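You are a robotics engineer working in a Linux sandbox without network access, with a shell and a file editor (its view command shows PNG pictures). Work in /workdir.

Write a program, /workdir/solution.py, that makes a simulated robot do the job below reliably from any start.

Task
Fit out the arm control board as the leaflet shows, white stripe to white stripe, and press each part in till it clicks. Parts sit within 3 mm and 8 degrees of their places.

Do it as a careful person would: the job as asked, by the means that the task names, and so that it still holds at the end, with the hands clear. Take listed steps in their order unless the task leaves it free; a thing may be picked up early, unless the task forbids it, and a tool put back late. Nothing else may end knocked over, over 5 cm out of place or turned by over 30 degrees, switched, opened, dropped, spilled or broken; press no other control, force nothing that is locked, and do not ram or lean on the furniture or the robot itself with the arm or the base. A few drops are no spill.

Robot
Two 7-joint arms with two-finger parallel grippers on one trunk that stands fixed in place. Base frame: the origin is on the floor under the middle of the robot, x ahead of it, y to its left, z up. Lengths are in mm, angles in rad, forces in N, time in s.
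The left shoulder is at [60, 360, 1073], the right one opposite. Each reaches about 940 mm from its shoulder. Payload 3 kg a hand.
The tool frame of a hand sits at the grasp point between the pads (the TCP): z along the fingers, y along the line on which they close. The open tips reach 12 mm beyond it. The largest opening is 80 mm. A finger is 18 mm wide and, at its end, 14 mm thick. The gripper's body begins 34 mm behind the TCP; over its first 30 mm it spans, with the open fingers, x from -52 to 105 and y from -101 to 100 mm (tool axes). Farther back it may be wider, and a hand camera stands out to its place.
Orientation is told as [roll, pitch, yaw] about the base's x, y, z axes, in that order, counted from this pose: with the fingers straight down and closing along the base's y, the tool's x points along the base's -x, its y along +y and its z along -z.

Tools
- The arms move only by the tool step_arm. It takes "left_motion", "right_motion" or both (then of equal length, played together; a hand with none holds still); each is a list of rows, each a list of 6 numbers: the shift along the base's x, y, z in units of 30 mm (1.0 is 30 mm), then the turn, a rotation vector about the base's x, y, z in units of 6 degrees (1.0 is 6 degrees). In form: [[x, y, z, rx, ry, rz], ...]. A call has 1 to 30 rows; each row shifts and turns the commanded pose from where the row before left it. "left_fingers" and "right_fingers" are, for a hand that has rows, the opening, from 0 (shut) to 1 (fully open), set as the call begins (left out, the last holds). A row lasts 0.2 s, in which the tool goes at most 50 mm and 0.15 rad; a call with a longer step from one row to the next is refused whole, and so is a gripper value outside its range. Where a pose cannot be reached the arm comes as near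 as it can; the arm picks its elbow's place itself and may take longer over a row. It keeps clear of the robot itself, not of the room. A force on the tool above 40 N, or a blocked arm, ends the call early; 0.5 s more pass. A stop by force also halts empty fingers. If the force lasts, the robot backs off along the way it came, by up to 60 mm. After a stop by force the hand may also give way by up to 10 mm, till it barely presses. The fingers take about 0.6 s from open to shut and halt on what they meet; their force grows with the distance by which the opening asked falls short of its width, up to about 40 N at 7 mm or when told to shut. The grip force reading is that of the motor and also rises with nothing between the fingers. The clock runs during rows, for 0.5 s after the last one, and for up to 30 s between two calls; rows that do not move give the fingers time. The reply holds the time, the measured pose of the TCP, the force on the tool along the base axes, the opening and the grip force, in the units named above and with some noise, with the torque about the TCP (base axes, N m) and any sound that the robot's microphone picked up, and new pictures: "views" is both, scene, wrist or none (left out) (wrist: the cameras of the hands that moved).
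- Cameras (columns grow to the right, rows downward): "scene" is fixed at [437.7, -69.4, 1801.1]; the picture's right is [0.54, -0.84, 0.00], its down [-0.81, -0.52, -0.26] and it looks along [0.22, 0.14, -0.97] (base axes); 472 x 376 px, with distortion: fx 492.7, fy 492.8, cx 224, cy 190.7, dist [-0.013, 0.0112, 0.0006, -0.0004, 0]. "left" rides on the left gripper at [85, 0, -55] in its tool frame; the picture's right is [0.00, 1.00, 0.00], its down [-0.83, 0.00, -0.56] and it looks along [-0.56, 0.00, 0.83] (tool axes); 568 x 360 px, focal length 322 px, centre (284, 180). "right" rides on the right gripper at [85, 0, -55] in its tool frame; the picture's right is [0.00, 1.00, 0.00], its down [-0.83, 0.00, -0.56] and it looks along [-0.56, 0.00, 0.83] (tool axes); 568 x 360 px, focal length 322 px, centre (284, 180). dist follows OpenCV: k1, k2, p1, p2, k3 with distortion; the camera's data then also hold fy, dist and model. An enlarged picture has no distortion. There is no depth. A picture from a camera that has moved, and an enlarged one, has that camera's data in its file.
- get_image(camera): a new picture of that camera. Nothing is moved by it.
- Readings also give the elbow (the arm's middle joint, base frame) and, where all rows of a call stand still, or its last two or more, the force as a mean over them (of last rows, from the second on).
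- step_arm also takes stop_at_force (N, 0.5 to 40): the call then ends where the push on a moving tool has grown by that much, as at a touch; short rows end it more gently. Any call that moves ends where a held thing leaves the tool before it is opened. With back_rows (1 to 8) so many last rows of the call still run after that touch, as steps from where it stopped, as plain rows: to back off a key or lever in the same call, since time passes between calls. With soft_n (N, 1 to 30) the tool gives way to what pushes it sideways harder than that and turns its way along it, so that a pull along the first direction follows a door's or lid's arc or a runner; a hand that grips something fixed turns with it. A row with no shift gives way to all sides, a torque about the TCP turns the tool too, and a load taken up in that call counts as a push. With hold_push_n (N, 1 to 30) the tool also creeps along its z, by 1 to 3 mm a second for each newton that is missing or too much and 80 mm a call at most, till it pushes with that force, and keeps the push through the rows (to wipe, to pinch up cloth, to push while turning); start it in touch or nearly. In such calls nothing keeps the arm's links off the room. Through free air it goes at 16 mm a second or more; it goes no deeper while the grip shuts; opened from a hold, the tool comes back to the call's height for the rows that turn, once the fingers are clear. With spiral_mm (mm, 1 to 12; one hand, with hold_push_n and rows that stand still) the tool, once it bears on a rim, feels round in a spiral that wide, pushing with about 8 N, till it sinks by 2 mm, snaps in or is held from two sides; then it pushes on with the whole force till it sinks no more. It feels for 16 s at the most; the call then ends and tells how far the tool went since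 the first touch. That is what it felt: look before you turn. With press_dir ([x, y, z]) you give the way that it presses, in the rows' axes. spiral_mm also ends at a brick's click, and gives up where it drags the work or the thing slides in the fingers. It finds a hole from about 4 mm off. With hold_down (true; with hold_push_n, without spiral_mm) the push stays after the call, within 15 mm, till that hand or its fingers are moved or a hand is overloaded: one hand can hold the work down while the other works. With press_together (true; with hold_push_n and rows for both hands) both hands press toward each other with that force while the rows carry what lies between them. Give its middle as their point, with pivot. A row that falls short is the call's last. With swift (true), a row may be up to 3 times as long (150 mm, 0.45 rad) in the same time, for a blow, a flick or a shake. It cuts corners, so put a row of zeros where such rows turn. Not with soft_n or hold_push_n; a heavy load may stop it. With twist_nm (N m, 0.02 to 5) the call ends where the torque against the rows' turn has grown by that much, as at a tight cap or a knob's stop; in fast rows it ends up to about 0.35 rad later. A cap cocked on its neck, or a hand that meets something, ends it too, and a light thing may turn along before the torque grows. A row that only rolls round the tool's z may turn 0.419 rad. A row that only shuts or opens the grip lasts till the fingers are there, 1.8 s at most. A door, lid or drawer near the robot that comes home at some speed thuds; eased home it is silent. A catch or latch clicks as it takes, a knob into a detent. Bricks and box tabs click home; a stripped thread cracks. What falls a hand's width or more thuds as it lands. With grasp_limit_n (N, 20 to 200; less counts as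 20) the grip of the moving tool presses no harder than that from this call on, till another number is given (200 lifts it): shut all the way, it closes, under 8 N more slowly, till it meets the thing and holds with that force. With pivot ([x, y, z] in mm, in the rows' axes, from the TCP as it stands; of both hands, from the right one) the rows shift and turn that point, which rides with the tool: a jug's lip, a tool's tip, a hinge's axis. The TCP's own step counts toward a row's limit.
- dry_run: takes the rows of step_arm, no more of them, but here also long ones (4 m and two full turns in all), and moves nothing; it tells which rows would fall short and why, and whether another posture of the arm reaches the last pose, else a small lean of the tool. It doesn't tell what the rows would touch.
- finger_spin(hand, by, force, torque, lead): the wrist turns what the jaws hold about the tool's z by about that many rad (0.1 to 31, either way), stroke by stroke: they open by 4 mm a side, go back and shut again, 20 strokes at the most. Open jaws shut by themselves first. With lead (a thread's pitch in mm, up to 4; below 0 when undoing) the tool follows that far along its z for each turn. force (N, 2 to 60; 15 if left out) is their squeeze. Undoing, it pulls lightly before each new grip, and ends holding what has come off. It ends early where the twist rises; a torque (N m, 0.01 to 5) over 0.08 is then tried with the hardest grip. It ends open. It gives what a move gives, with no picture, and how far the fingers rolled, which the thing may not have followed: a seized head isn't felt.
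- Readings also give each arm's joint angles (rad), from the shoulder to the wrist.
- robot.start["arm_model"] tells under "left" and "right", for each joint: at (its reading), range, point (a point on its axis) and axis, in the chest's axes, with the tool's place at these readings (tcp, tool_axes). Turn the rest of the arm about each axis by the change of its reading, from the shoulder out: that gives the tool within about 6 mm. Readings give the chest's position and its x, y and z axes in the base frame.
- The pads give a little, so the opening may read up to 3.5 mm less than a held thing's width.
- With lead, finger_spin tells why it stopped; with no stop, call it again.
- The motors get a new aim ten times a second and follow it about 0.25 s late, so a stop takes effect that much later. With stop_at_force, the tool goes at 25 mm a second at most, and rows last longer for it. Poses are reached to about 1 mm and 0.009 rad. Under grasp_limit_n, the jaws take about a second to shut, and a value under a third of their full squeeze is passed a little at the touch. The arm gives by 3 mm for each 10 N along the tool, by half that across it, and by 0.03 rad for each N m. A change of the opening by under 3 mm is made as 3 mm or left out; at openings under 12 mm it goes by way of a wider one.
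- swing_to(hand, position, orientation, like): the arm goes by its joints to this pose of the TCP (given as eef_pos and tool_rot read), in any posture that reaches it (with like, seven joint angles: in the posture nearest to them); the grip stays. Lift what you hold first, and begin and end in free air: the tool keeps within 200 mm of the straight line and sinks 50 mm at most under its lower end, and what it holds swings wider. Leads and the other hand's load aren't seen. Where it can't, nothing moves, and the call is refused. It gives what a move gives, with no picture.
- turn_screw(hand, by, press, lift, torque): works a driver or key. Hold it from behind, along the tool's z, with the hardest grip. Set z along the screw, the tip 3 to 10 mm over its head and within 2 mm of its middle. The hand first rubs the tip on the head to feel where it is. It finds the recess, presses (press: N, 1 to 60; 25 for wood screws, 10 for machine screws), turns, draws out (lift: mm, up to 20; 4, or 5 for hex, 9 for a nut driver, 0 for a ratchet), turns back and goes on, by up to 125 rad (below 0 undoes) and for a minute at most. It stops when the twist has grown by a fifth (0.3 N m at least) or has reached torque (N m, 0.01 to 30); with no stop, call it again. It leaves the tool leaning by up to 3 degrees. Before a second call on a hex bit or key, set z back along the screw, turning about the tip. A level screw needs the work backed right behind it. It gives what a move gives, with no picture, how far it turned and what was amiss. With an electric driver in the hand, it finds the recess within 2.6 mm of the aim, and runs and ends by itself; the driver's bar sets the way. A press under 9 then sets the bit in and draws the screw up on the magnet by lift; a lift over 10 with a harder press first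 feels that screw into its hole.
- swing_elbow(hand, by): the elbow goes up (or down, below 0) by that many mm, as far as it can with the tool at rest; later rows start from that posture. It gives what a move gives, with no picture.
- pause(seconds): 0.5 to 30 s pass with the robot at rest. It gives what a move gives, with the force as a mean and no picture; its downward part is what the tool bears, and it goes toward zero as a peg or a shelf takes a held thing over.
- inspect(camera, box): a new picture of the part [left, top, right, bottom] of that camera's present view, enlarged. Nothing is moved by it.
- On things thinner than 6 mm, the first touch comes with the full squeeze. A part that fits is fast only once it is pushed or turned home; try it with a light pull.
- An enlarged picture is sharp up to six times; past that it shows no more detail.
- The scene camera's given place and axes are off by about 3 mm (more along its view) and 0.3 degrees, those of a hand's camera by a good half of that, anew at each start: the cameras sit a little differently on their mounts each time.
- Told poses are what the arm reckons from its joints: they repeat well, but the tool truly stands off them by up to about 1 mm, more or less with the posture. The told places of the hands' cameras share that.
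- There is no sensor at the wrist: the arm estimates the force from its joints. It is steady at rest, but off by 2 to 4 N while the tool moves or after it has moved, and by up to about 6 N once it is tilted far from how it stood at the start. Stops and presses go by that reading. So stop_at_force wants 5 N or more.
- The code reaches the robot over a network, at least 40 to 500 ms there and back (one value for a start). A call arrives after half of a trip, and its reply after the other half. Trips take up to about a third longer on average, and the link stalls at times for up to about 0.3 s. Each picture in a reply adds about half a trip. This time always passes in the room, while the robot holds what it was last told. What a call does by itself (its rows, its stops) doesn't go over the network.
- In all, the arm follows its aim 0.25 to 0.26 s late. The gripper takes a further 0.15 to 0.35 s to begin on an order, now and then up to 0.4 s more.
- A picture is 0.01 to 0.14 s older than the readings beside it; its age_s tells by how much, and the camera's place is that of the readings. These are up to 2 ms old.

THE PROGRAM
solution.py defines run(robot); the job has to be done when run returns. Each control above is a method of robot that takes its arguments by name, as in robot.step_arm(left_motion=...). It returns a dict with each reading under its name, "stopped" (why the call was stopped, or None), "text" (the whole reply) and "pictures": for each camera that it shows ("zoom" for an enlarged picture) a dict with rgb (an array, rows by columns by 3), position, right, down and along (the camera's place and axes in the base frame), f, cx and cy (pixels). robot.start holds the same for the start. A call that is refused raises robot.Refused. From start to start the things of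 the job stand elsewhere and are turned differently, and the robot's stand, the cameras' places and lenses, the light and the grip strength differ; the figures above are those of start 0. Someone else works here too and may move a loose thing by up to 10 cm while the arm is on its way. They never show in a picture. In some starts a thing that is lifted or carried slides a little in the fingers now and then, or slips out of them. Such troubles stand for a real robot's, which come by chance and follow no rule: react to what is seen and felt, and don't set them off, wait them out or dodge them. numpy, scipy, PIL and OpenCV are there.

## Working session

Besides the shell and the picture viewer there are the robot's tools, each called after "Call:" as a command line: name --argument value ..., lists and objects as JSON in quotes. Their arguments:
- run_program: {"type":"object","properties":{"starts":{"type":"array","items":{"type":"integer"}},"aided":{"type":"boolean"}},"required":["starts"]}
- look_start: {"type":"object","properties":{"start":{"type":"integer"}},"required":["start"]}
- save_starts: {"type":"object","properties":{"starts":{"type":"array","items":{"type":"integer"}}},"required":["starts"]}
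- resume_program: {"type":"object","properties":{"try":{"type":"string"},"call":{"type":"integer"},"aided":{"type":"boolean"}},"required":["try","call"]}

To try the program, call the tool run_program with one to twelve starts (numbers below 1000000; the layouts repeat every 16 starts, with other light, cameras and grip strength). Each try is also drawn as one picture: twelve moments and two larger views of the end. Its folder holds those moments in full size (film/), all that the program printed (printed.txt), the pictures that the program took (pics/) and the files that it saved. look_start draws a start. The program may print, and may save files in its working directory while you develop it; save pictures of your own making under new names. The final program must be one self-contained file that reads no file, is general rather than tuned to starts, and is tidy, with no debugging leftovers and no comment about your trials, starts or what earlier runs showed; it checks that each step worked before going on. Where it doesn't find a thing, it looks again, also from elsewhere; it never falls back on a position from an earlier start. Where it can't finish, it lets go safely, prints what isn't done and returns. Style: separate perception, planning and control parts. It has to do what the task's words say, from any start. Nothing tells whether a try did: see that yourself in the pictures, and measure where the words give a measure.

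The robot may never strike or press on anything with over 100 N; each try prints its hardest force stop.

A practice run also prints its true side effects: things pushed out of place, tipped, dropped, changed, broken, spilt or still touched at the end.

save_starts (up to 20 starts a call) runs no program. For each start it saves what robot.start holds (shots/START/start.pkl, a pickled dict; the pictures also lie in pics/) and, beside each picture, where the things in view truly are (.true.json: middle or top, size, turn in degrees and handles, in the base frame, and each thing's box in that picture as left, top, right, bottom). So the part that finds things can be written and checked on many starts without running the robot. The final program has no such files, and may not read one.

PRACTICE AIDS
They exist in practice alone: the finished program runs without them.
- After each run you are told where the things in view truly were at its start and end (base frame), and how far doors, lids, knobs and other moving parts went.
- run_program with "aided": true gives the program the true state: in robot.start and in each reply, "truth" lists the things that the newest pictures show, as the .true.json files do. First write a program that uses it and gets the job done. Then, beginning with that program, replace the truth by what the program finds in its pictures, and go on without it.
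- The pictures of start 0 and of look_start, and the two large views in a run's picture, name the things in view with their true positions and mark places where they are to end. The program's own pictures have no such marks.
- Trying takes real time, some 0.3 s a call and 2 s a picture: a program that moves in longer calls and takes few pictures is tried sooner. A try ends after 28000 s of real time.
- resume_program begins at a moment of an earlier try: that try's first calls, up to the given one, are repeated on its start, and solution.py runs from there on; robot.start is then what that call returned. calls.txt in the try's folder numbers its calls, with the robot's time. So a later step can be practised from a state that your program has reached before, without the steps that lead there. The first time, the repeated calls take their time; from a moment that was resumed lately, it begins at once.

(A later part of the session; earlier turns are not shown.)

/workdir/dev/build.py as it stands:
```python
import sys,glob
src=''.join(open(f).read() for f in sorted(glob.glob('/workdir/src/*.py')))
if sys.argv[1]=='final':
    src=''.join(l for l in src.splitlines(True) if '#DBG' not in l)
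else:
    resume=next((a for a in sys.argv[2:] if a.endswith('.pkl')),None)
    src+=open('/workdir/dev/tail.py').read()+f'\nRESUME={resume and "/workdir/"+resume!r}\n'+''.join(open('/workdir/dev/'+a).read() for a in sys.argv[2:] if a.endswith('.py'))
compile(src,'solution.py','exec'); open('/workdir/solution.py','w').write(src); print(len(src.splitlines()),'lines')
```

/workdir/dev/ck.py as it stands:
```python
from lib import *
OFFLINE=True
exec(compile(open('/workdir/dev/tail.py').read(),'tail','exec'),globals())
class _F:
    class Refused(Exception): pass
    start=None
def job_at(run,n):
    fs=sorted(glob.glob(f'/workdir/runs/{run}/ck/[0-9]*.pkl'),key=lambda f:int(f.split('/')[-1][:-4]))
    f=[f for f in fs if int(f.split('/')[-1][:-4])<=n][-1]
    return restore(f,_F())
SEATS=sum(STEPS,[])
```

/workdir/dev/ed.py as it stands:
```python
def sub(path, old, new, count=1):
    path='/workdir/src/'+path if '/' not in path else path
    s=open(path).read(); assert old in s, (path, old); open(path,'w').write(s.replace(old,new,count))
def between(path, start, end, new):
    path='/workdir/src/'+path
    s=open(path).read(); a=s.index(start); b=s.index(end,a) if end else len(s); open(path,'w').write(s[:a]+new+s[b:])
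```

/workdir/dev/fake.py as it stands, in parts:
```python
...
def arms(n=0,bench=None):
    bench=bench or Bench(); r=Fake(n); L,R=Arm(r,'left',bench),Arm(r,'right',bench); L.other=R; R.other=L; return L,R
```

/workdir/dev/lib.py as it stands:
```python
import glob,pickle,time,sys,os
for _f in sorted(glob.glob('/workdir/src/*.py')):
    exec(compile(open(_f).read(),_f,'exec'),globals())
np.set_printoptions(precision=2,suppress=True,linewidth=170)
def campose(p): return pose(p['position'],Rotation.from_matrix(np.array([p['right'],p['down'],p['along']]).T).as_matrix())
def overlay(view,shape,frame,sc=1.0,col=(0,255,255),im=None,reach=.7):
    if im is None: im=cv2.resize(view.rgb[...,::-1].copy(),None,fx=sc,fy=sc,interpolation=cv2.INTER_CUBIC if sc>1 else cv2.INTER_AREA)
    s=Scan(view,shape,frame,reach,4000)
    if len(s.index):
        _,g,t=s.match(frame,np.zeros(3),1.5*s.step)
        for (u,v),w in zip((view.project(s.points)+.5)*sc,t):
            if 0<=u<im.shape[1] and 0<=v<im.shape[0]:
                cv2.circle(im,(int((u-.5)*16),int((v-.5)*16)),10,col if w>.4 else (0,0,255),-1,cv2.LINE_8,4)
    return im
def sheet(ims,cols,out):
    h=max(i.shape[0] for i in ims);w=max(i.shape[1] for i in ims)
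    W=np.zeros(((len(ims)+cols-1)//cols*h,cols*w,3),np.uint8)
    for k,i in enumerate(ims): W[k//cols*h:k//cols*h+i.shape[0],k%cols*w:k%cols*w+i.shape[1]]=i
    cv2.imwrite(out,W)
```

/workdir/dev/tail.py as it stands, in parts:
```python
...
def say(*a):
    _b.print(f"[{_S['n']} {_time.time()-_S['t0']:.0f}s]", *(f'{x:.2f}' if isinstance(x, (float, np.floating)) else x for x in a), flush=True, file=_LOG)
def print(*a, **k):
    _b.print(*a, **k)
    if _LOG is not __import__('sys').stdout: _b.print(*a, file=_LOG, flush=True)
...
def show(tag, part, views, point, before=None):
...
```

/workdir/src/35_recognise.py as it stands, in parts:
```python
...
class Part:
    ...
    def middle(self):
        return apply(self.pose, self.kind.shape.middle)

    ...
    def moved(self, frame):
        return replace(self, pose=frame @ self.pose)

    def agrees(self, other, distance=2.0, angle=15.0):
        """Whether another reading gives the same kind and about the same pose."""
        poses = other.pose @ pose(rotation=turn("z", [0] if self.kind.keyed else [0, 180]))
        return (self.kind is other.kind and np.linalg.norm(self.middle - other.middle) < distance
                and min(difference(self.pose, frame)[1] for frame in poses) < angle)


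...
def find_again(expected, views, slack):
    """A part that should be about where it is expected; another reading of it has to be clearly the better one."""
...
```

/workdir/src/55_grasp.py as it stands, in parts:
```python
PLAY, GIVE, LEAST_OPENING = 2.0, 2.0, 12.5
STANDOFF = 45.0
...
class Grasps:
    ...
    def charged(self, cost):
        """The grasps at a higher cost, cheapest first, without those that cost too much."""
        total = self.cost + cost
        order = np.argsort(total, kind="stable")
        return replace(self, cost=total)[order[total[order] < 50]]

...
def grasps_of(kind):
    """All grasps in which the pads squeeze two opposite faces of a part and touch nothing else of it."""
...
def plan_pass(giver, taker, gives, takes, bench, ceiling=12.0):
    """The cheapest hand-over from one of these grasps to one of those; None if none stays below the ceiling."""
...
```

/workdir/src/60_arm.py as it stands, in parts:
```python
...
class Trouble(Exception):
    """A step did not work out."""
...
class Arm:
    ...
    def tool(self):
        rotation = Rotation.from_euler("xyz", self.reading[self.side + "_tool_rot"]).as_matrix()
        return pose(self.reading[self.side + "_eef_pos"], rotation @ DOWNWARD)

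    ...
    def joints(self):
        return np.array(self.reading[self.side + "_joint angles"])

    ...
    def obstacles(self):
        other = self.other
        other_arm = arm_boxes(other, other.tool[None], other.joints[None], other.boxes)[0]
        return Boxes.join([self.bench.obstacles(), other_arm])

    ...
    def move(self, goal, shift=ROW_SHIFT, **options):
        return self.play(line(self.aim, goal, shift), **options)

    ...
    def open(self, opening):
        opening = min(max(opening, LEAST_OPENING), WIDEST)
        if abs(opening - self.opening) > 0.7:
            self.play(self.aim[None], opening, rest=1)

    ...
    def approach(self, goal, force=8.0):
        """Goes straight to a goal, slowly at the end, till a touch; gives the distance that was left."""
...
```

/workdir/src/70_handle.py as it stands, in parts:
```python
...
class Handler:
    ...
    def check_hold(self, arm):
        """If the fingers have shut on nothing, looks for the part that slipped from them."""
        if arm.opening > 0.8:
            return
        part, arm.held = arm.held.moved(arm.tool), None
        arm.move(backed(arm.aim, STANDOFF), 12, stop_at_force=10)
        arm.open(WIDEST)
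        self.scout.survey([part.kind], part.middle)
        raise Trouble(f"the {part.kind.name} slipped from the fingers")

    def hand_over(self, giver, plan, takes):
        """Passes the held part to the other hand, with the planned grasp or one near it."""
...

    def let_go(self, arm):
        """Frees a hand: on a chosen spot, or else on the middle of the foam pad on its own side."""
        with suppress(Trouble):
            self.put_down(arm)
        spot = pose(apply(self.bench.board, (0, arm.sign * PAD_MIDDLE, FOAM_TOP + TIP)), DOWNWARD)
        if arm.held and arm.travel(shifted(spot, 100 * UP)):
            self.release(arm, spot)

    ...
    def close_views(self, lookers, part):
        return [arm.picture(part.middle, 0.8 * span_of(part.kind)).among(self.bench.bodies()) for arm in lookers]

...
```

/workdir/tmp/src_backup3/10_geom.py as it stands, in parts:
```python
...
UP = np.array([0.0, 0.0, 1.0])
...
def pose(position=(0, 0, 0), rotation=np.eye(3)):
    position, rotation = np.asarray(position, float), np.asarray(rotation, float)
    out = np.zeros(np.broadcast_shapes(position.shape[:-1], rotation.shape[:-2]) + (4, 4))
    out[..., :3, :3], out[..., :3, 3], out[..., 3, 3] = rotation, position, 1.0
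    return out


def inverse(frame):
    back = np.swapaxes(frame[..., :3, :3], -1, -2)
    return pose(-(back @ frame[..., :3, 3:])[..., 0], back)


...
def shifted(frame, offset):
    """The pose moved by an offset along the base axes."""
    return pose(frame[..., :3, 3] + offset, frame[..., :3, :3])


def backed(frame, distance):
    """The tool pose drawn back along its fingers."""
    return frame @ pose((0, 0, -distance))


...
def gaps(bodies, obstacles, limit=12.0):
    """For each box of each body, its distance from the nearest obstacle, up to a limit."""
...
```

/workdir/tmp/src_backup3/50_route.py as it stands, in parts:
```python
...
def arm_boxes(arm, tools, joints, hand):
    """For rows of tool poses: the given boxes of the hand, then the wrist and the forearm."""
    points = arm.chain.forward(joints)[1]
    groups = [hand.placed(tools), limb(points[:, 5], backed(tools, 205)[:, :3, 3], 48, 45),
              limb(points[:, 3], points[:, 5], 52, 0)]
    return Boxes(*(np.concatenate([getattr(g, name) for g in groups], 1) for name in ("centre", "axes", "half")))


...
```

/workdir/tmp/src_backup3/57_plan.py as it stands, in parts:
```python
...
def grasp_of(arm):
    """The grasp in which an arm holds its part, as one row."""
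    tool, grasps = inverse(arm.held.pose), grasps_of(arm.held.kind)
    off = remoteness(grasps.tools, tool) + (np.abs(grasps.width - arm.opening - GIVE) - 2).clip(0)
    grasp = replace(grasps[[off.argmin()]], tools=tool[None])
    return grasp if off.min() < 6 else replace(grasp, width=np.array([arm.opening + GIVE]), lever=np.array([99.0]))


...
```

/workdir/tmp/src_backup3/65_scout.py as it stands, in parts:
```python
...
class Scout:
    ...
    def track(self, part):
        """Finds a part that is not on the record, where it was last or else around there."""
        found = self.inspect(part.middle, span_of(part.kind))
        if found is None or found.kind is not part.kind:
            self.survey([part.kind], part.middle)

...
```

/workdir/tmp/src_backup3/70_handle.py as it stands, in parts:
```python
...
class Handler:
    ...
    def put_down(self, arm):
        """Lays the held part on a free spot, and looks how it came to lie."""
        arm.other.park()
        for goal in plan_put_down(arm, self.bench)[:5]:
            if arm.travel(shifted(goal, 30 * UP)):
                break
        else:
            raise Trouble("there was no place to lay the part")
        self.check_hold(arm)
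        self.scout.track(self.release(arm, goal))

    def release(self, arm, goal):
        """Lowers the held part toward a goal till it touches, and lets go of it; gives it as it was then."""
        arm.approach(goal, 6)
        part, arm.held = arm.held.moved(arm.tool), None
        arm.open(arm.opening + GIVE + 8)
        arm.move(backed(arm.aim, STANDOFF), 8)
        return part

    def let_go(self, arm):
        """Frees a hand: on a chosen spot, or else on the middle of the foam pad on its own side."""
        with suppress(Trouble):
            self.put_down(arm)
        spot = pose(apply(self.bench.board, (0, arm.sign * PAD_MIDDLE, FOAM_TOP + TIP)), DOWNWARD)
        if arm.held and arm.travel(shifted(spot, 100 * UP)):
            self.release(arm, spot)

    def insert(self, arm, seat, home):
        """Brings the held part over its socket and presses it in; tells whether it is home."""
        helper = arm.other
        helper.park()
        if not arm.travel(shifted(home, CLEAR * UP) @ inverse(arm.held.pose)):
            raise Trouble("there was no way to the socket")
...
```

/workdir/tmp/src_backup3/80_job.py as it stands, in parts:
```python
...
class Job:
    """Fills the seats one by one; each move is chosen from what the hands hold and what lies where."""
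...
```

Call:
resume_program --try "024_start46" --call 532 --aided true

```text
start 46: the program ran to its end; ended at 2572 s after 787 calls; force stops 0; side effects: arm driver is still touched; picture: runs/025_start46/film.png
truly, at the start (base frame, mm): stepper driver middle [694.0, -49.0, 750.0], turned 151.0 degrees; motor plug middle [699.0, -175.0, 747.0], turned 37.0 degrees; stepper driver middle [356.0, 105.0, 748.0], turned 146.0 degrees; motor plug middle [443.0, 178.0, 747.0], turned 73.0 degrees; stepper driver middle [717.0, 50.0, 750.0], turned -104.0 degrees; motor plug middle [627.0, 169.0, 747.0], turned 82.0 degrees; stepper driver middle [481.0, -63.0, 750.0], turned 91.0 degrees; motor plug middle [381.0, -175.0, 747.0], turned 140.0 degrees; arming plug middle [552.0, -245.0, 751.0], turned -14.0 degrees; blade fuse middle [443.0, -227.0, 744.0], turned 141.0 degrees; blade fuse middle [704.0, -411.0, 744.0], turned 164.0 degrees; plug-in relay middle [557.0, 15.0, 755.0], turned 177.0 degrees; plug-in relay middle [425.0, -18.0, 750.0], turned 165.0 degrees; processor module middle [658.0, -419.0, 750.0], turned 3.0 degrees; network module middle [477.0, -19.0, 750.0], turned -13.0 degrees; cooling fan middle [479.0, -205.0, 762.0], turned -123.0 degrees
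truly, at the end (base frame, mm): stepper driver middle [694.0, -49.0, 750.0], turned 151.0 degrees; motor plug middle [649.0, -117.0, 773.0], turned -90.0 degrees; stepper driver middle [609.0, -37.0, 774.0], turned -90.0 degrees; motor plug middle [649.0, -37.0, 773.0], turned -90.0 degrees; stepper driver middle [516.0, 707.0, 1003.0], turned 88.0 degrees; motor plug middle [649.0, -157.0, 773.0], turned -90.0 degrees; stepper driver middle [609.0, -77.0, 774.0], turned -90.0 degrees; motor plug middle [649.0, -77.0, 773.0], turned -90.0 degrees; arming plug middle [552.0, -245.0, 751.0], turned -14.0 degrees; blade fuse middle [443.0, -227.0, 744.0], turned 141.0 degrees; blade fuse middle [704.0, -411.0, 744.0], turned 164.0 degrees; plug-in relay middle [557.0, 15.0, 755.0], turned 177.0 degrees; plug-in relay middle [425.0, -18.0, 750.0], turned 165.0 degrees; processor module middle [658.0, -419.0, 750.0], turned 3.0 degrees; network module middle [477.0, -19.0, 750.0], turned -13.0 degrees; cooling fan middle [479.0, -205.0, 762.0], turned -123.0 degrees
part clings to a finger
red stepper driver at (14, -2) on the board: the part clings to a finger
red stepper driver at (14, -2) on the board: the part clings to a finger
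purple stepper driver at (14, -42) on the board: the part clings to a finger
purple stepper driver at (14, -42) on the board: the part clings to a finger
purple stepper driver at (14, -42) on the board: the part clings to a finger
purple stepper driver at (14, -42) on the board: the part clings to a finger
purple stepper driver at (14, -42) on the board: the part clings to a finger
purple stepper driver at (14, -42) on the board: the part clings to a finger
purple stepper driver at (14, -42) on the board: the part clings to a finger
purple stepper driver at (14, -42) on the board: the part clings to a finger
purple stepper driver at (14, -42) on the board: the part clings to a finger
purple stepper driver at (14, -42) on the board: the part clings to a finger
purple stepper driver at (14, -42) on the board: the part clings to a finger
purple stepper driver at (14, -42) on the board: the part clings to a finger
purple stepper driver at (14, -42) on the board: the part clings to a finger
purple stepper driver at (14, -42) on the board: the part clings to a finger
purple stepper driver at (14, -42) on the board: the part clings to a finger
purple stepper driver at (14, -42) on the board: the part clings to a finger
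purple stepper driver at (14, -42) on the board: the part clings to a finger
purple stepper driver at (14, -42) on the board: the part clings to a finger
purple stepper driver at (14, -42) on the board: the part clings to a finger
purple stepper driver at (14, -42) on the board: the part clings to a finger
purple stepper driver at (14, -42) on the board: the part clings to a finger
purple stepper driver at (14, -42) on the board: the part clings to a finger
purple stepper driver at (14, -42) on the board: the part clings to a finger
purple stepper driver at (14, -42) on the board: the part clings to a finger
Not done: red stepper driver at (14, -2) on the board
Not done: purple stepper driver at (14, -42) on the board
Not done: processor module at (-40, 78) on the board
Not done: network module at (-44, 33) on the board
Not done: relay at (-44, -12) on the board
Not done: relay at (-44, -52) on the board
Not done: 10 A fuse at (20, -84) on the board
Not done: 15 A fuse at (-12, -84) on the board
Not done: fan at (14, 18) on the board
Not done: arming plug at (54, -84) on the board
```

```bash
cd /workdir; head -30 runs/025_start46/log.txt | cut -c1-220; python - <<'E'
import cv2,numpy as np,glob
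f=sorted(glob.glob('/workdir/runs/025_start46/dbg/0*'))[:4]
cv2.imwrite('/workdir/tmp/a.png',np.vstack([np.hstack([cv2.imread(x) for x in f[:2]]),np.hstack([cv2.imread(x) for x in f[2:4]])])); print(f)
E
```

```text
[0 0s] restored /workdir/runs/024_start46/ck/532.pkl
[0 0s] PUT DOWN left
[6 7s] clings 1 red steppe [480.8  96.8 809.9] sc 2089 sup 0.74 like 0.79 riv 0.81 moved [ 0.1  4.6 -0.2] 2deg | true stepper  [-0.2  0.8 -0.1] tilt 94/94
[8 11s] examine 1 red steppe [480.8  92.1 810.3] sc 1898 sup 0.73 like 0.77 riv 0.00 moved [0.2 0.  0.3] 2deg | true stepper  [-0.2  1.1  0.3] tilt 94/94
red stepper driver at (14, -2) on the board: the part clings to a finger
[8 13s] PUT DOWN left
[14 20s] clings 1 red steppe [480.1  96.9 809.5] sc 1992 sup 0.74 like 0.78 riv 0.72 moved [ 0.   5.2 -0.6] 0deg | true stepper  [ 0.1  0.9 -0.5] tilt 94/94
[16 23s] examine 1 red steppe [480.1  92.  809.8] sc 1857 sup 0.73 like 0.77 riv 0.00 moved [-0.2  0.1 -0.2] 0deg | true stepper  [ 0.1  1.  -0.2] tilt 94/94
red stepper driver at (14, -2) on the board: the part clings to a finger
[16 24s] PUT DOWN left
[22 30s] clings 1 red steppe [479.3  96.6 809.9] sc 1978 sup 0.73 like 0.77 riv 0.71 moved [-0.   4.8 -0.4] 0deg | true stepper  [-0.7  0.6 -0.1] tilt 94/94
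[24 33s] examine 1 red steppe [479.5  91.6 810.2] sc 1868 sup 0.72 like 0.78 riv 0.00 moved [ 0.  -0.1  0. ] 0deg | true stepper  [-0.5  0.6  0.2] tilt 94/94
red stepper driver at (14, -2) on the board: the part clings to a finger
[24 33s] PUT DOWN left
[30 39s] clings 1 red steppe [480.1  96.  810.1] sc 1936 sup 0.74 like 0.79 riv 0.79 moved [ 0.2  5.4 -0.2] 0deg | true stepper  [0.1 1.  0.1] tilt 94/94
[32 43s] examine 1 red steppe [480.2  91.1 810.3] sc 1839 sup 0.72 like 0.77 riv 0.00 moved [0.2 0.5 0.3] 0deg | true stepper  [0.2 1.1 0.3] tilt 94/94
red stepper driver at (14, -2) on the board: the part clings to a finger
[32 43s] PUT DOWN left
[38 51s] clings 1 red steppe [480.3  95.8 810.4] sc 1956 sup 0.73 like 0.78 riv 0.73 moved [-0.1  4.7 -0.1] 0deg | true stepper  [0.3 0.8 0.4] tilt 94/94
[40 55s] examine 1 red steppe [480.4  90.9 810.6] sc 1878 sup 0.74 like 0.78 riv 0.00 moved [-0.1 -0.1 -0.1] 0deg | true stepper  [ 0.4  0.9 -0.4] tilt 94/94
red stepper driver at (14, -2) on the board: the part clings to a finger
[40 55s] PUT DOWN left
[46 61s] clings 1 red steppe [480.2  96.5 810.1] sc 1930 sup 0.74 like 0.79 riv 0.69 moved [ 0.1  5.1 -0.1] 0deg | true stepper  [0.2 0.5 0.1] tilt 94/94
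[48 65s] examine 1 red steppe [480.4  91.4 810.3] sc 1914 sup 0.74 like 0.78 riv 0.00 moved [-0.  -0.2 -0.1] 1deg | true stepper  [0.4 0.4 0.3] tilt 93/93
red stepper driver at (14, -2) on the board: the part clings to a finger
[48 65s] PUT DOWN left
[54 71s] clings 1 red steppe [480.7  96.5 810. ] sc 1887 sup 0.73 like 0.78 riv 0.69 moved [-0.   4.7 -0.3] 2deg | true stepper  [ 0.7  0.5 -0. ] tilt 92/92
[56 75s] examine 1 red steppe [481.   91.5 810.4] sc 1910 sup 0.74 like 0.79 riv 0.00 moved [ 0.2 -0.4  0.4] 3deg | true stepper  [ 1.   0.5 -0.6] tilt 90/90
red stepper driver at (14, -2) on the board: the part clings to a finger
[56 75s] PUT DOWN left
['/workdir/runs/025_start46/dbg/0006_clings.jpg', '/workdir/runs/025_start46/dbg/0008_examine.jpg', '/workdir/runs/025_start46/dbg/0014_clings.jpg', '/workdir/runs/025_start46/dbg/0016_examine.jpg']
```

View /workdir/tmp/a.png

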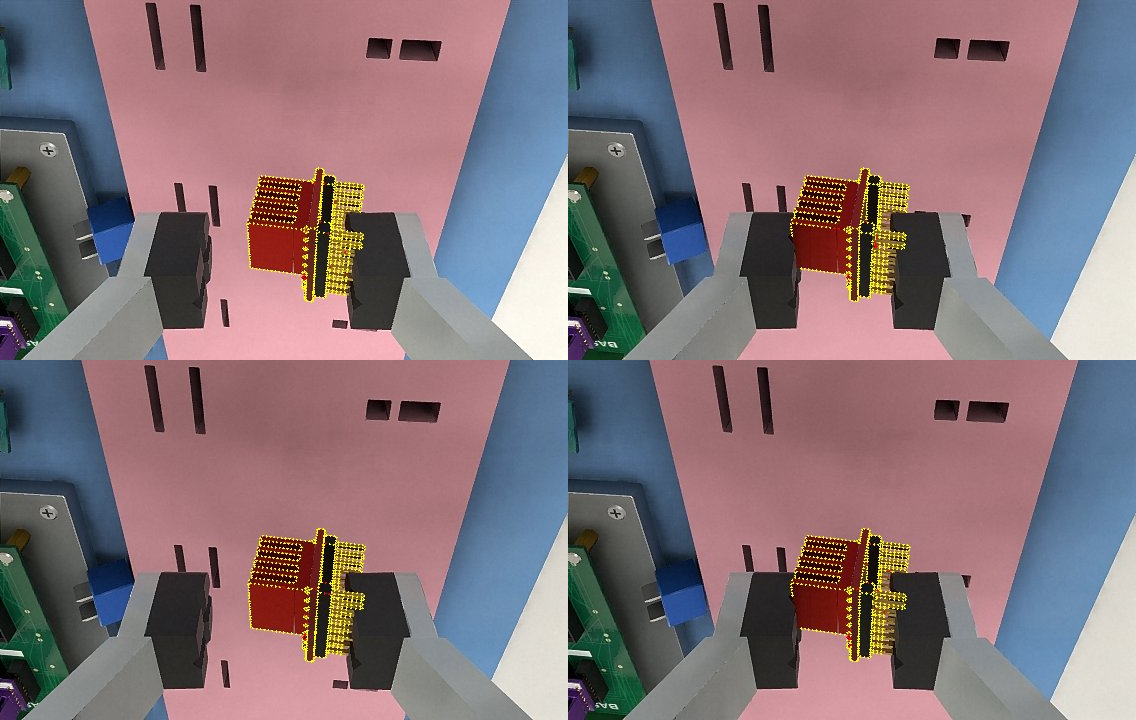

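```bash
cd /workdir/dev; python - <<'E'
from ed import *
s=open('/workdir/src/70_handle.py').read()
a=s.index("        held = arm.held\n        laid, carried"); b=s.index("    def let_go")
s=s[:a]+'''        self.scout.track(self.release(arm, goal))

    def release(self, arm, goal):
        """Lowers the held part toward a goal till it touches, and lets go of it; gives it as it was then.

        A part that clings to a finger is wiped off on what lies below.
        """
        for depth in (0, 4, 8):
            arm.approach(shifted(goal, -depth * UP), 6 + depth)
            say('release', arm.force, arm.tool[:3, 3] - goal[:3, 3])  #DBG
            held, arm.held = arm.held, None
            laid = held.moved(arm.tool)
            arm.open(arm.opening + GIVE + 8)
            arm.move(backed(arm.aim, STANDOFF), 8)
            carried = held.moved(arm.tool)
            seen = find_again(carried, self.close_views([arm], carried), 0.1)
            show('clings', seen, seen.views, carried.middle, carried)  #DBG
            if not (seen.plausible and seen.agrees(carried, 10, 30)):
                return laid
            arm.held = seen.moved(inverse(arm.tool))
        raise Trouble("the part clings to a finger")

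'''+s[b:]
open('/workdir/src/70_handle.py','w').write(s)
open('/workdir/dev/stop1.py','w').write('''
_fill=Job.fill
def _f(self,seat):
    r=_fill(self,seat); raise SystemExit
Job.fill=_f; Job.MOVES=6
''')
E
cd ..; python dev/build.py dev stop1.py runs/024_start46/ck/532.pkl
```

```text
2539 lines
```

Call:
resume_program --try "024_start46" --call 532 --aided true

```text
start 46: the program ran to its end; ended at 1176 s after 72 calls; force stops 0; side effects: arm driver is still touched; picture: runs/026_start46/film.png
truly, at the start (base frame, mm): stepper driver middle [694.0, -49.0, 750.0], turned 151.0 degrees; motor plug middle [699.0, -175.0, 747.0], turned 37.0 degrees; stepper driver middle [356.0, 105.0, 748.0], turned 146.0 degrees; motor plug middle [443.0, 178.0, 747.0], turned 73.0 degrees; stepper driver middle [717.0, 50.0, 750.0], turned -104.0 degrees; motor plug middle [627.0, 169.0, 747.0], turned 82.0 degrees; stepper driver middle [481.0, -63.0, 750.0], turned 91.0 degrees; motor plug middle [381.0, -175.0, 747.0], turned 140.0 degrees; arming plug middle [552.0, -245.0, 751.0], turned -14.0 degrees; blade fuse middle [443.0, -227.0, 744.0], turned 141.0 degrees; blade fuse middle [704.0, -411.0, 744.0], turned 164.0 degrees; plug-in relay middle [557.0, 15.0, 755.0], turned 177.0 degrees; plug-in relay middle [425.0, -18.0, 750.0], turned 165.0 degrees; processor module middle [658.0, -419.0, 750.0], turned 3.0 degrees; network module middle [477.0, -19.0, 750.0], turned -13.0 degrees; cooling fan middle [479.0, -205.0, 762.0], turned -123.0 degrees
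truly, at the end (base frame, mm): stepper driver middle [694.0, -49.0, 750.0], turned 151.0 degrees; motor plug middle [649.0, -117.0, 773.0], turned -90.0 degrees; stepper driver middle [609.0, -37.0, 774.0], turned -90.0 degrees; motor plug middle [649.0, -37.0, 773.0], turned -90.0 degrees; stepper driver middle [480.0, 87.0, 807.0], turned 90.0 degrees; motor plug middle [649.0, -157.0, 773.0], turned -90.0 degrees; stepper driver middle [609.0, -77.0, 774.0], turned -90.0 degrees; motor plug middle [649.0, -77.0, 773.0], turned -90.0 degrees; arming plug middle [552.0, -245.0, 751.0], turned -14.0 degrees; blade fuse middle [443.0, -227.0, 744.0], turned 141.0 degrees; blade fuse middle [704.0, -411.0, 744.0], turned 164.0 degrees; plug-in relay middle [557.0, 15.0, 755.0], turned 177.0 degrees; plug-in relay middle [425.0, -18.0, 750.0], turned 165.0 degrees; processor module middle [658.0, -419.0, 750.0], turned 3.0 degrees; network module middle [477.0, -19.0, 750.0], turned -13.0 degrees; cooling fan middle [479.0, -205.0, 762.0], turned -123.0 degrees
red stepper driver at (14, -2) on the board: the part clings to a finger
red stepper driver at (14, -2) on the board: the part clings to a finger
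red stepper driver at (14, -2) on the board: the part clings to a finger
red stepper driver at (14, -2) on the board: the part clings to a finger
red stepper driver at (14, -2) on the board: the part clings to a finger
red stepper driver at (14, -2) on the board: the part clings to a finger
```

```bash
cd /workdir; head -40 runs/026_start46/log.txt | cut -c1-220
```

```text
[0 0s] restored /workdir/runs/024_start46/ck/532.pkl
[0 0s] PUT DOWN left
[3 5s] release [-1.3 -0.9  0.1] [0.9 0.8 0.1]
[6 8s] clings 1 red steppe [480.8  97.2 810.4] sc 2105 sup 0.74 like 0.80 riv 0.81 moved [ 0.2  4.6 -0.2] 2deg | true stepper  [-0.2  1.2  0.4] tilt 94/94
[7 11s] release [-0.9  1.5  4.3] [ 1.2  0.4 -1.8]
[10 15s] clings 1 red steppe [481.2 100.3 806.5] sc 2027 sup 0.72 like 0.79 riv 0.74 moved [0.1 4.8 0.2] 6deg | true stepper  [ 0.2  1.3 -0.5] tilt 89/89
[11 17s]   >> stopped in row 19 (left hand): the force on the tool changed by as much as was asked | 
[11 17s] short left 6.85 0.36 [ 0.6  0.5 -0.   2.4  0.3  0.3  0.3] [484.4  87.4 771.4]
[11 17s] release [-1.3  0.3  0.2] [ 0.2  1.  -2.2]
[14 20s] clings 1 red steppe [481.4 106.3 808.6] sc 2065 sup 0.70 like 0.80 riv 0.00 moved [0.3 3.9 0.8] 9deg | true stepper  [ 0.4  1.3 -0.4] tilt 80/80
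red stepper driver at (14, -2) on the board: the part clings to a finger
[14 20s] PUT DOWN left
[17 24s] release [-1.5 -1.1  0.8] [ 0.3 -0.2 -0.1]
[20 27s] clings 1 red steppe [479.8  92.7 810.7] sc 2096 sup 0.71 like 0.80 riv 0.66 moved [-0.4  5.   0.6] 1deg | true stepper  [-0.2  0.7 -0.3] tilt 86/86
[21 30s] release [-2.8  1.4  6.1] [ 0.5  0.3 -2.2]
[24 33s] clings 1 red steppe [479.4  97.3 807.6] sc 2029 sup 0.71 like 0.80 riv 0.00 moved [-0.2  4.4  1. ] 3deg | true stepper  [-0.6  1.3  0.6] tilt 83/83
[25 38s]   >> stopped in row 19 (left hand): the force on the tool changed by as much as was asked | 
[25 38s] short left 4.64 0.68 [ 0.7  0.5 -0.1  2.3  0.2  0.3  0.5] [484.1  73.2 769.1]
[25 38s] release [-2.2 -0.4  1.7] [ 0.4  0.7 -2.6]
[28 42s] clings 1 red steppe [480.4 102.8 808. ] sc 2070 sup 0.73 like 0.83 riv 0.77 moved [ 0.5  5.4 -0.8] 1deg | true stepper  [ 0.4  0.8 -0. ] tilt 85/85
red stepper driver at (14, -2) on the board: the part clings to a finger
[28 42s] PUT DOWN left
[31 47s] release [-1.4  0.   0.7] [ 0.4  0.6 -0.4]
[33 49s] clings 1 red steppe [480.5  88.5 810. ] sc 2088 sup 0.71 like 0.82 riv 0.00 moved [-0.3  0.2 -0.3] 2deg | true stepper  [0.5 1.5 0. ] tilt 86/86
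[34 52s] release [-2.4  1.6  5.4] [ 0.6  1.  -1.7]
[36 55s] clings 1 red steppe [480.1  88.2 806.2] sc 2076 sup 0.70 like 0.80 riv 0.00 moved [ 0.3 -0.7 -0. ] 0deg | true stepper  [0.1 1.2 0.2] tilt 85/85
[37 58s]   >> stopped in row 18 (left hand): the force on the tool changed by as much as was asked | 
[37 58s] short left 5.46 0.37 [ 0.8  0.5 -0.1  2.3  0.1  0.4  0.5] [484.2  58.2 769. ]
[37 58s] release [-2.1  1.1  3.3] [ 0.4  0.6 -1.9]
[39 61s] clings 1 red steppe [480.1  86.6 807.8] sc 2076 sup 0.72 like 0.81 riv 0.00 moved [0.  0.5 0.3] 1deg | true stepper  [ 0.1  1.6 -0.2] tilt 84/84
red stepper driver at (14, -2) on the board: the part clings to a finger
[39 61s] PUT DOWN left
[42 65s] release [-1.4 -0.3  0.5] [-0.2  0.5 -0.2]
[44 68s] clings 1 red steppe [479.7  88.  809.5] sc 2063 sup 0.70 like 0.82 riv 0.00 moved [-0.4  0.3 -0.4] 2deg | true stepper  [-0.3  1.  -0.5] tilt 86/86
[45 73s]   >> stopped in row 19 (left hand): the force on the tool changed by as much as was asked | 
[45 73s] short left 3.22 0.49 [ 0.7  0.5 -0.1  2.3  0.1  0.4  0.5] [484.9  59.2 769.2]
[45 73s] release [-0.7 -0.8  1.4] [ 1.1  1.6 -1.8]
[47 76s] clings 1 red steppe [480.8  88.8 808.4] sc 2111 sup 0.72 like 0.82 riv 0.00 moved [ 0.3 -0.7  0. ] 2deg | true stepper  [-0.2  0.8 -0.6] tilt 84/84
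[48 80s]   >> stopped in row 18 (left hand): the force on the tool changed by as much as was asked | 
[48 80s] short left 5.56 0.45 [ 0.7  0.5 -0.1  2.3  0.1  0.4  0.5] [484.3  58.1 768.8]
```

```bash
cd /workdir/dev; python - <<'E'
s=open('/workdir/src/70_handle.py').read()
a=s.index("        self.scout.track(self.release(arm, goal))"); b=s.index("    def let_go")
s=s[:a]+'''        held = arm.held
        laid, carried = self.release(arm, goal), held.moved(arm.tool)
        seen = find_again(carried, self.close_views([arm], carried), 0.1)
        show('clings', seen, seen.views, carried.middle, carried)  #DBG
        if seen.plausible and seen.agrees(carried, 10, 30):
            self.pull_off(arm, seen.moved(inverse(arm.tool)))
        else:
            self.scout.track(laid)

    def release(self, arm, goal):
        """Lowers the held part toward a goal till it touches, and lets go of it; gives it as it was then."""
        arm.approach(goal, 6)
        part, arm.held = arm.held.moved(arm.tool), None
        arm.open(arm.opening + GIVE + 8)
        arm.move(backed(arm.aim, STANDOFF), 8)
        return part

    def pull_off(self, arm, part):
        """Has the other hand take a part, given in the tool frame, that clings to an opened finger."""
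        opening = arm.opening
        arm.open(60)
        arm.held = part.moved(pose((0, np.sign(part.middle[1]) * (arm.opening - opening) / 2, 0)))
        takes = grasps_of(part.kind)
        takes = takes.charged(22 / takes.area)
        plan = plan_pass(arm, arm.other, grasp_of(arm), takes, self.bench)
        if plan is None:
            raise Trouble("the part clings to a finger")
        self.hand_over(arm, plan, takes)

'''+s[b:]
open('/workdir/src/70_handle.py','w').write(s)
E
cd ..; python dev/build.py dev stop1.py runs/024_start46/ck/532.pkl
```

```text
2546 lines
```

Call:
resume_program --try "024_start46" --call 532 --aided true

```text
start 46: the program ran to its end; ended at 1299 s after 204 calls; force stops 0; side effects: arm driver is still touched; picture: runs/027_start46/film.png
truly, at the start (base frame, mm): stepper driver middle [694.0, -49.0, 750.0], turned 151.0 degrees; motor plug middle [699.0, -175.0, 747.0], turned 37.0 degrees; stepper driver middle [356.0, 105.0, 748.0], turned 146.0 degrees; motor plug middle [443.0, 178.0, 747.0], turned 73.0 degrees; stepper driver middle [717.0, 50.0, 750.0], turned -104.0 degrees; motor plug middle [627.0, 169.0, 747.0], turned 82.0 degrees; stepper driver middle [481.0, -63.0, 750.0], turned 91.0 degrees; motor plug middle [381.0, -175.0, 747.0], turned 140.0 degrees; arming plug middle [552.0, -245.0, 751.0], turned -14.0 degrees; blade fuse middle [443.0, -227.0, 744.0], turned 141.0 degrees; blade fuse middle [704.0, -411.0, 744.0], turned 164.0 degrees; plug-in relay middle [557.0, 15.0, 755.0], turned 177.0 degrees; plug-in relay middle [425.0, -18.0, 750.0], turned 165.0 degrees; processor module middle [658.0, -419.0, 750.0], turned 3.0 degrees; network module middle [477.0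, -19.0, 750.0], turned -13.0 degrees; cooling fan middle [479.0, -205.0, 762.0], turned -123.0 degrees
truly, at the end (base frame, mm): stepper driver middle [694.0, -49.0, 750.0], turned 151.0 degrees; motor plug middle [649.0, -117.0, 773.0], turned -90.0 degrees; stepper driver middle [609.0, -37.0, 774.0], turned -90.0 degrees; motor plug middle [649.0, -37.0, 773.0], turned -90.0 degrees; stepper driver middle [516.0, 706.0, 1002.0], turned -89.0 degrees; motor plug middle [649.0, -157.0, 773.0], turned -90.0 degrees; stepper driver middle [609.0, -77.0, 774.0], turned -90.0 degrees; motor plug middle [649.0, -77.0, 773.0], turned -90.0 degrees; arming plug middle [552.0, -245.0, 751.0], turned -14.0 degrees; blade fuse middle [704.0, -411.0, 744.0], turned 164.0 degrees; processor module middle [658.0, -419.0, 750.0], turned 3.0 degrees; cooling fan middle [479.0, -205.0, 762.0], turned -123.0 degrees; leaflet middle [868.0, -93.0, 873.0], turned -85.0 degrees; drive motor middle [434.0, 535.0, 753.0], turned 8.0 degrees; rover wheel middle [436.0, 446.0, 778.0], turned -180.0 degrees; line sensor middle [536.0, 428.0, 769.0], turned -90.0 degrees
red stepper driver at (14, -2) on the board: the hand was stopped
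red stepper driver at (14, -2) on the board: no such part was found
```

```bash
cd /workdir; head -40 runs/027_start46/log.txt | cut -c1-220
```

```text
[0 0s] restored /workdir/runs/024_start46/ck/532.pkl
[0 0s] PUT DOWN left
[6 9s] clings 1 red steppe [480.6  96.2 810. ] sc 2116 sup 0.74 like 0.80 riv 0.63 moved [-0.4  4.7 -0.4] 2deg | true stepper  [-0.4  1.2 -0. ] tilt 94/94
[14 21s] examine 2 red steppe [567.5 -36.5 878.2] sc 2455 sup 0.71 like 0.79 riv 0.00 moved [ 1.  -0.5  0.5] 0deg | true stepper  [ 0.5  0.5 -0.8] tilt 20/20
[14 22s] takes 273 [0.3] [77.9] planned 0.33 66.15
[15 24s]   >> stopped in row 5 (right hand): the arm was blocked (hand on something outside) | the right wrist leant on something, up to 32 N
[15 24s] short right 13.91 1.29 [-0.4  0.9  0.5  2.   1.5  1.5  0.3] [566.5 -71.2 889.4]
[16 25s]   >> stopped in row 2 (right hand): the arm was blocked | the right wrist leant on something, up to 16 N
[16 25s] short right 15.67 0.56 [-0.4  0.9  0.5  2.   1.5  1.5  0.3] [565.2 -70.8 891.2]
red stepper driver at (14, -2) on the board: the hand was stopped
[17 29s] PUT DOWN left
[17 29s] no route right [565.2 -70.6 891.3] [ 520. -700. 1010.] [-0.4  0.9  0.5  2.   1.5  1.5  0.3]
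[20 37s] swing right [-0.5  0.4  0.7  2.2  1.7  1.6  0.5] [ 559.6  -98.5 1059.1]
[21 39s] swung [-0.7  0.1  0.1  2.1 -0.   0.9 -0.6] [ 519.3 -700.4 1010.5]
[27 50s] clings 1 red steppe [485.6  79.4 811.4] sc 2052 sup 0.74 like 0.77 riv 0.72 moved [  6.6 -12.4   1.6] 0deg | true stepper  [-0.4  1.4 -0.6] tilt 95/94
[33 59s] inspect none at [480.8  88.  765.6]
[39 65s] spot 1.00 [503.4 178.8 751.7]
[45 70s] inspect none at [503.4 178.8 751.7]
[45 71s] spot 1.00 [518.7 171.6 751.7]
[51 77s] inspect none at [518.7 171.6 751.7]
[51 77s] spot 0.94 [517.6 229.8 750.9]
[57 83s] inspect none at [517.6 229.8 750.9]
[65 89s] spot 1.00 [623.5 117.2 765.7]
[71 95s] inspect none at [623.5 117.2 765.7]
[71 95s] spot 1.00 [640.9 119.5 765.7]
[77 101s] inspect none at [640.9 119.5 765.7]
[77 102s] spot 0.95 [625.1 153.  751.7]
[83 107s] inspect none at [625.1 153.  751.7]
[83 107s] spot 0.94 [644.4 160.2 751.7]
[89 112s] inspect none at [644.4 160.2 751.7]
[89 112s] spot 0.78 [596.1 157.9 751.7]
[95 118s] inspect none at [596.1 157.9 751.7]
[95 118s] spot 0.94 [655.8 168.7 751.7]
[101 125s] inspect none at [655.8 168.7 751.7]
[103 128s] swing left [-0.1  0.2 -0.6  2.1  0.1  0.9 -0.7] [ 519.4  701.  1009.1]
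[104 129s] swung [-0.7  0.1  0.   2.1 -0.   1.  -0.6] [ 519.5  700.8 1010. ]
[144 172s] spot 0.18 [ 606.3 -148.9  775.1]
[150 181s] inspect none at [ 606.3 -148.9  775.1]
[198 235s] spot 0.18 [ 606.2 -148.9  775.1]
[204 245s] inspect none at [ 606.2 -148.9  775.1]
```

```bash
cd /workdir; cat src/50_route.py; ls runs/027_start46/ck runs/027_start46/film; cd dev; cat > t46.py <<'E'
from ck import *
j=job_at('027_start46',17)
a=j.arms[1]; print(a.tool, a.joints); print(j.arms[0].tool); print(j.bench.board)
B=arm_boxes(a,a.tool[None],a.joints[None],a.boxes)[0]
print(np.c_[B.centre,B.half]); print(gaps(B,j.bench.obstacles(),100))
print({k:v for k,v in a.reading.items() if 'elbow' in k})
E
OPENBLAS_NUM_THREADS=1 python t46.py
```

```text
# ======================================================================================
# Planning
# ======================================================================================

ROW_SHIFT, ROW_TURN, MOST_ROWS = 42.0, 7.5, 30


def limb(start, end, half_width, overhang):
    """Boxes along rows of segments."""
    along = unit(end - start)
    side = unit(np.cross(along, (0.13, 0.21, 1.0)))
    half = np.full(start.shape, float(half_width))
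    half[:, 0] = np.linalg.norm(end - start, axis=1) / 2 + overhang
    return Boxes((start + end) / 2, np.stack([along, side, np.cross(along, side)], -1), half)[:, None]


def arm_boxes(arm, tools, joints, hand):
    """For rows of tool poses: the given boxes of the hand, then the wrist and the forearm."""
    points = arm.chain.forward(joints)[1]
    groups = [hand.placed(tools), limb(points[:, 5], backed(tools, 205)[:, :3, 3], 48, 45),
              limb(points[:, 3], points[:, 5], 52, 0)]
    return Boxes(*(np.concatenate([getattr(g, name) for g in groups], 1) for name in ("centre", "axes", "half")))


def line(start, goal, shift=ROW_SHIFT):
    """Rows of poses on the straight way to a goal."""
    distance, angle = difference(start, goal)
    count = max(1, int(np.ceil(max(distance / shift, angle / ROW_TURN))))
    return blend(start, goal, np.arange(1, count + 1) / count)


def sweep(chain, corners, joints):
    """Rows of poses along a chain of points; on its longest leg the tool turns as its joints do."""
    start, goal = corners[0], corners[-1]
    rows, turning = [], len(corners) // 2 - 1
    for index, (a, b) in enumerate(zip(corners, corners[1:])):
        if index != turning:
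            rotation = (start if index < turning else goal)[:3, :3]
            rows.append(line(pose(a[:3, 3], rotation), pose(b[:3, 3], rotation)))
            continue
        shares = np.linspace(0, 1, 25)
        tools = chain.forward(joints[0] + shares[:, None] * (joints[1] - joints[0]))[0]
        tools = tools @ blend(inverse(tools[0]) @ start, inverse(tools[-1]) @ goal, shares)
        turns = np.linalg.norm(rotvec(np.swapaxes(tools[1:, :3, :3], 1, 2) @ tools[:-1, :3, :3]), axis=1)
        cost = np.maximum(np.degrees(turns) / ROW_TURN, np.linalg.norm(b[:3, 3] - a[:3, 3]) / 24 / ROW_SHIFT) + 1e-6
        marks = np.r_[0, np.cumsum(cost)]
        at = np.interp(np.linspace(0, marks[-1], int(marks[-1]) + 2)[1:], marks, shares)
        rotations = Slerp(shares, Rotation.from_matrix(tools[:, :3, :3]))(at).as_matrix()
        rows.append(pose(a[:3, 3] + at[:, None] * (b[:3, 3] - a[:3, 3]), rotations))
    return np.concatenate(rows)


def plan_routes(arm, goal, obstacles, margin=15.0):
    """Yields ways that take an arm to a goal clear of the obstacles, best first, each as rows of poses."""
    solved, room = arm.chain.solve(goal[None])
    if room[0] < 0:
        return
    start, joints = arm.aim, (arm.joints, solved[0])
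    ways = [[start, goal]]
    for height in (850, 900, 970, 1050):
        lifted = [shifted(end, UP * max(height - end[2, 3], 0)) for end in (start, goal)]
        ways.append([start, *lifted, goal])
    for pull in ((-80, 0, 40), (0, 100 * arm.sign, 40), (-120, 160 * arm.sign, 100)):
        ways.append([start, shifted(start, pull), shifted(goal, pull), goal])
    ways.append([start, backed(start, 70), backed(goal, 70), goal])
    tight = []
    for corners in ways:
        rows = sweep(arm.chain, corners, joints)
        steps = np.concatenate([start[None], rows])
        probes = np.concatenate([steps[:1]] + [blend(a, b, (1 / 3, 2 / 3, 1)) for a, b in zip(steps, rows)])
        postures, room = arm.chain.solve(steps)
        if room[1:].min() < 0:
            continue
        postures = postures[(np.arange(len(probes)) + 1) // 3]
        clear = gaps(arm_boxes(arm, probes, postures, arm.boxes), obstacles, margin)
        travelled = np.r_[0, np.cumsum(np.linalg.norm(np.diff(probes[:, :3, 3], axis=0), axis=1))][:, None]
        needed = np.minimum(clear[0] - 1.5 + 0.1 * travelled, clear[-1] - 1.5 + 0.1 * (travelled[-1] - travelled))
        lack = (np.minimum(needed, margin - 1) - clear).max()
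        if lack <= 0:
            yield rows
        elif clear[1:-1].min() > min(3, clear[0].min(), clear[-1].min()):
            tight.append((lack, rows))
    yield from (rows for _, rows in sorted(tight, key=lambda way: way[0]))


def directions(azimuths, elevations):
    """Unit vectors for all pairs of these angles, in degrees."""
    azimuth, elevation = np.radians(np.array(list(itertools.product(azimuths, elevations)))).T
    level = np.cos(elevation)
    return np.column_stack([level * np.cos(azimuth), level * np.sin(azimuth), np.sin(elevation)])


def effort(arm, joints, room):
    """Cost of a posture: its way from the present one, and its nearness to the joints' limits."""
    return 0.12 * np.abs(joints - arm.joints).sum(1) + 3 * (0.35 - room).clip(0)


def plan_viewpoints(arm, target, sides, distance, obstacles, merits=0.0):
    """Tool poses, best first, at which the camera looks at a target from one of these sides."""
    level = unit(np.cross(sides, (0.999, 0.01, 0.04)))
    cameras = pose(target + distance * sides, np.stack([level, np.cross(-sides, level), -sides], -1))
    rolls = pose(rotation=turn("z", np.arange(0, 360, 30)))
    tools = (cameras[:, None] @ rolls @ inverse(arm.mount)).reshape(-1, 4, 4)
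    merits = np.repeat(np.broadcast_to(merits, len(sides)), len(rolls))
    free = gaps(arm.boxes.placed(tools), obstacles, 20).min(1) > 18
    tools, merits = tools[free], merits[free]
    if not len(tools):
        return tools
    joints, room = arm.chain.solve(tools)
    good = (room > 0.1) & (gaps(arm_boxes(arm, tools, joints, arm.boxes[:1]), obstacles, 20).min(1) > 18)
    return tools[good][np.argsort((effort(arm, joints, room) - merits)[good])]
runs/027_start46/ck:
0.pkl
150.pkl
16.pkl
v0.pkl
v1.pkl
v10.pkl
v11.pkl
v12.pkl
v13.pkl
v14.pkl
v15.pkl
v16.pkl
v17.pkl
v18.pkl
v19.pkl
v2.pkl
v20.pkl
v3.pkl
v4.pkl
v5.pkl
v6.pkl
v7.pkl
v8.pkl
v9.pkl

runs/027_start46/film:
00_1012s.png
01_1012s.png
02_1069s.png
03_1069s.png
04_1125s.png
05_1125s.png
06_1185s.png
07_1185s.png
08_1247s.png
09_1247s.png
10_1299s.png
11_1299s.png
[0 0s] restored /workdir/runs/027_start46/ck/16.pkl
[[  0.    1.    0.  565.2]
 [ -0.3   0.    0.9 -70.8]
 [  0.9  -0.    0.3 891.2]
 [  0.    0.    0.    1. ]] [-0.4  0.9  0.5  2.   1.5  1.5  0.3]
[[ -1.   -0.   -0.  571. ]
 [  0.    0.2  -1.  -32.2]
 [  0.   -1.   -0.2 900.7]
 [  0.    0.    0.    1. ]]
[[   1.     0.    -0.   595.1]
 [  -0.     1.     0.  -115.3]
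 [   0.    -0.     1.   762.7]
 [   0.     0.     0.     1. ]]
[[ 581.7  -60.4  894.7    6.6    7.1    1. ]
 [ 548.7  -60.5  895.     6.6    7.1    1. ]
 [ 581.7  -68.7  891.8    8.8    7.1    7.8]
 [ 548.7  -68.8  892.     8.8    7.1    7.8]
 [ 589.3  -80.5  887.6   10.     6.8    4.7]
 [ 541.1  -80.6  887.9   10.     6.8    4.7]
 [ 595.3  -95.3  882.3   11.2    8.2   11. ]
 [ 535.1  -95.4  882.8   11.2    8.2   11. ]
 [ 565.2 -134.9  868.6   23.   103.    32. ]
 [ 564.9 -120.9  831.7   13.5   17.    20. ]
 [ 565.8 -164.9  956.7   19.    14.    19. ]
 [ 565.5 -167.1  911.9   28.5    5.    20. ]
 [ 565.1 -219.4  838.9   48.    48.    57.5]
 [ 565.  -184.4  830.    30.    90.    22.5]
 [ 552.  -278.7  862.3   88.8   48.    48. ]
 [ 442.5 -360.9 1058.5  196.4   52.    52. ]]
[100.  100.   95.3 100.   91.  100.   83.5  99.   51.1  42.2 100.  100.   17.4  16.8   3.6  89.3]
{'left_elbow': [299.9, 317.1, 1290.1], 'right_elbow': [345.9, -429.1, 1216.2]}
```

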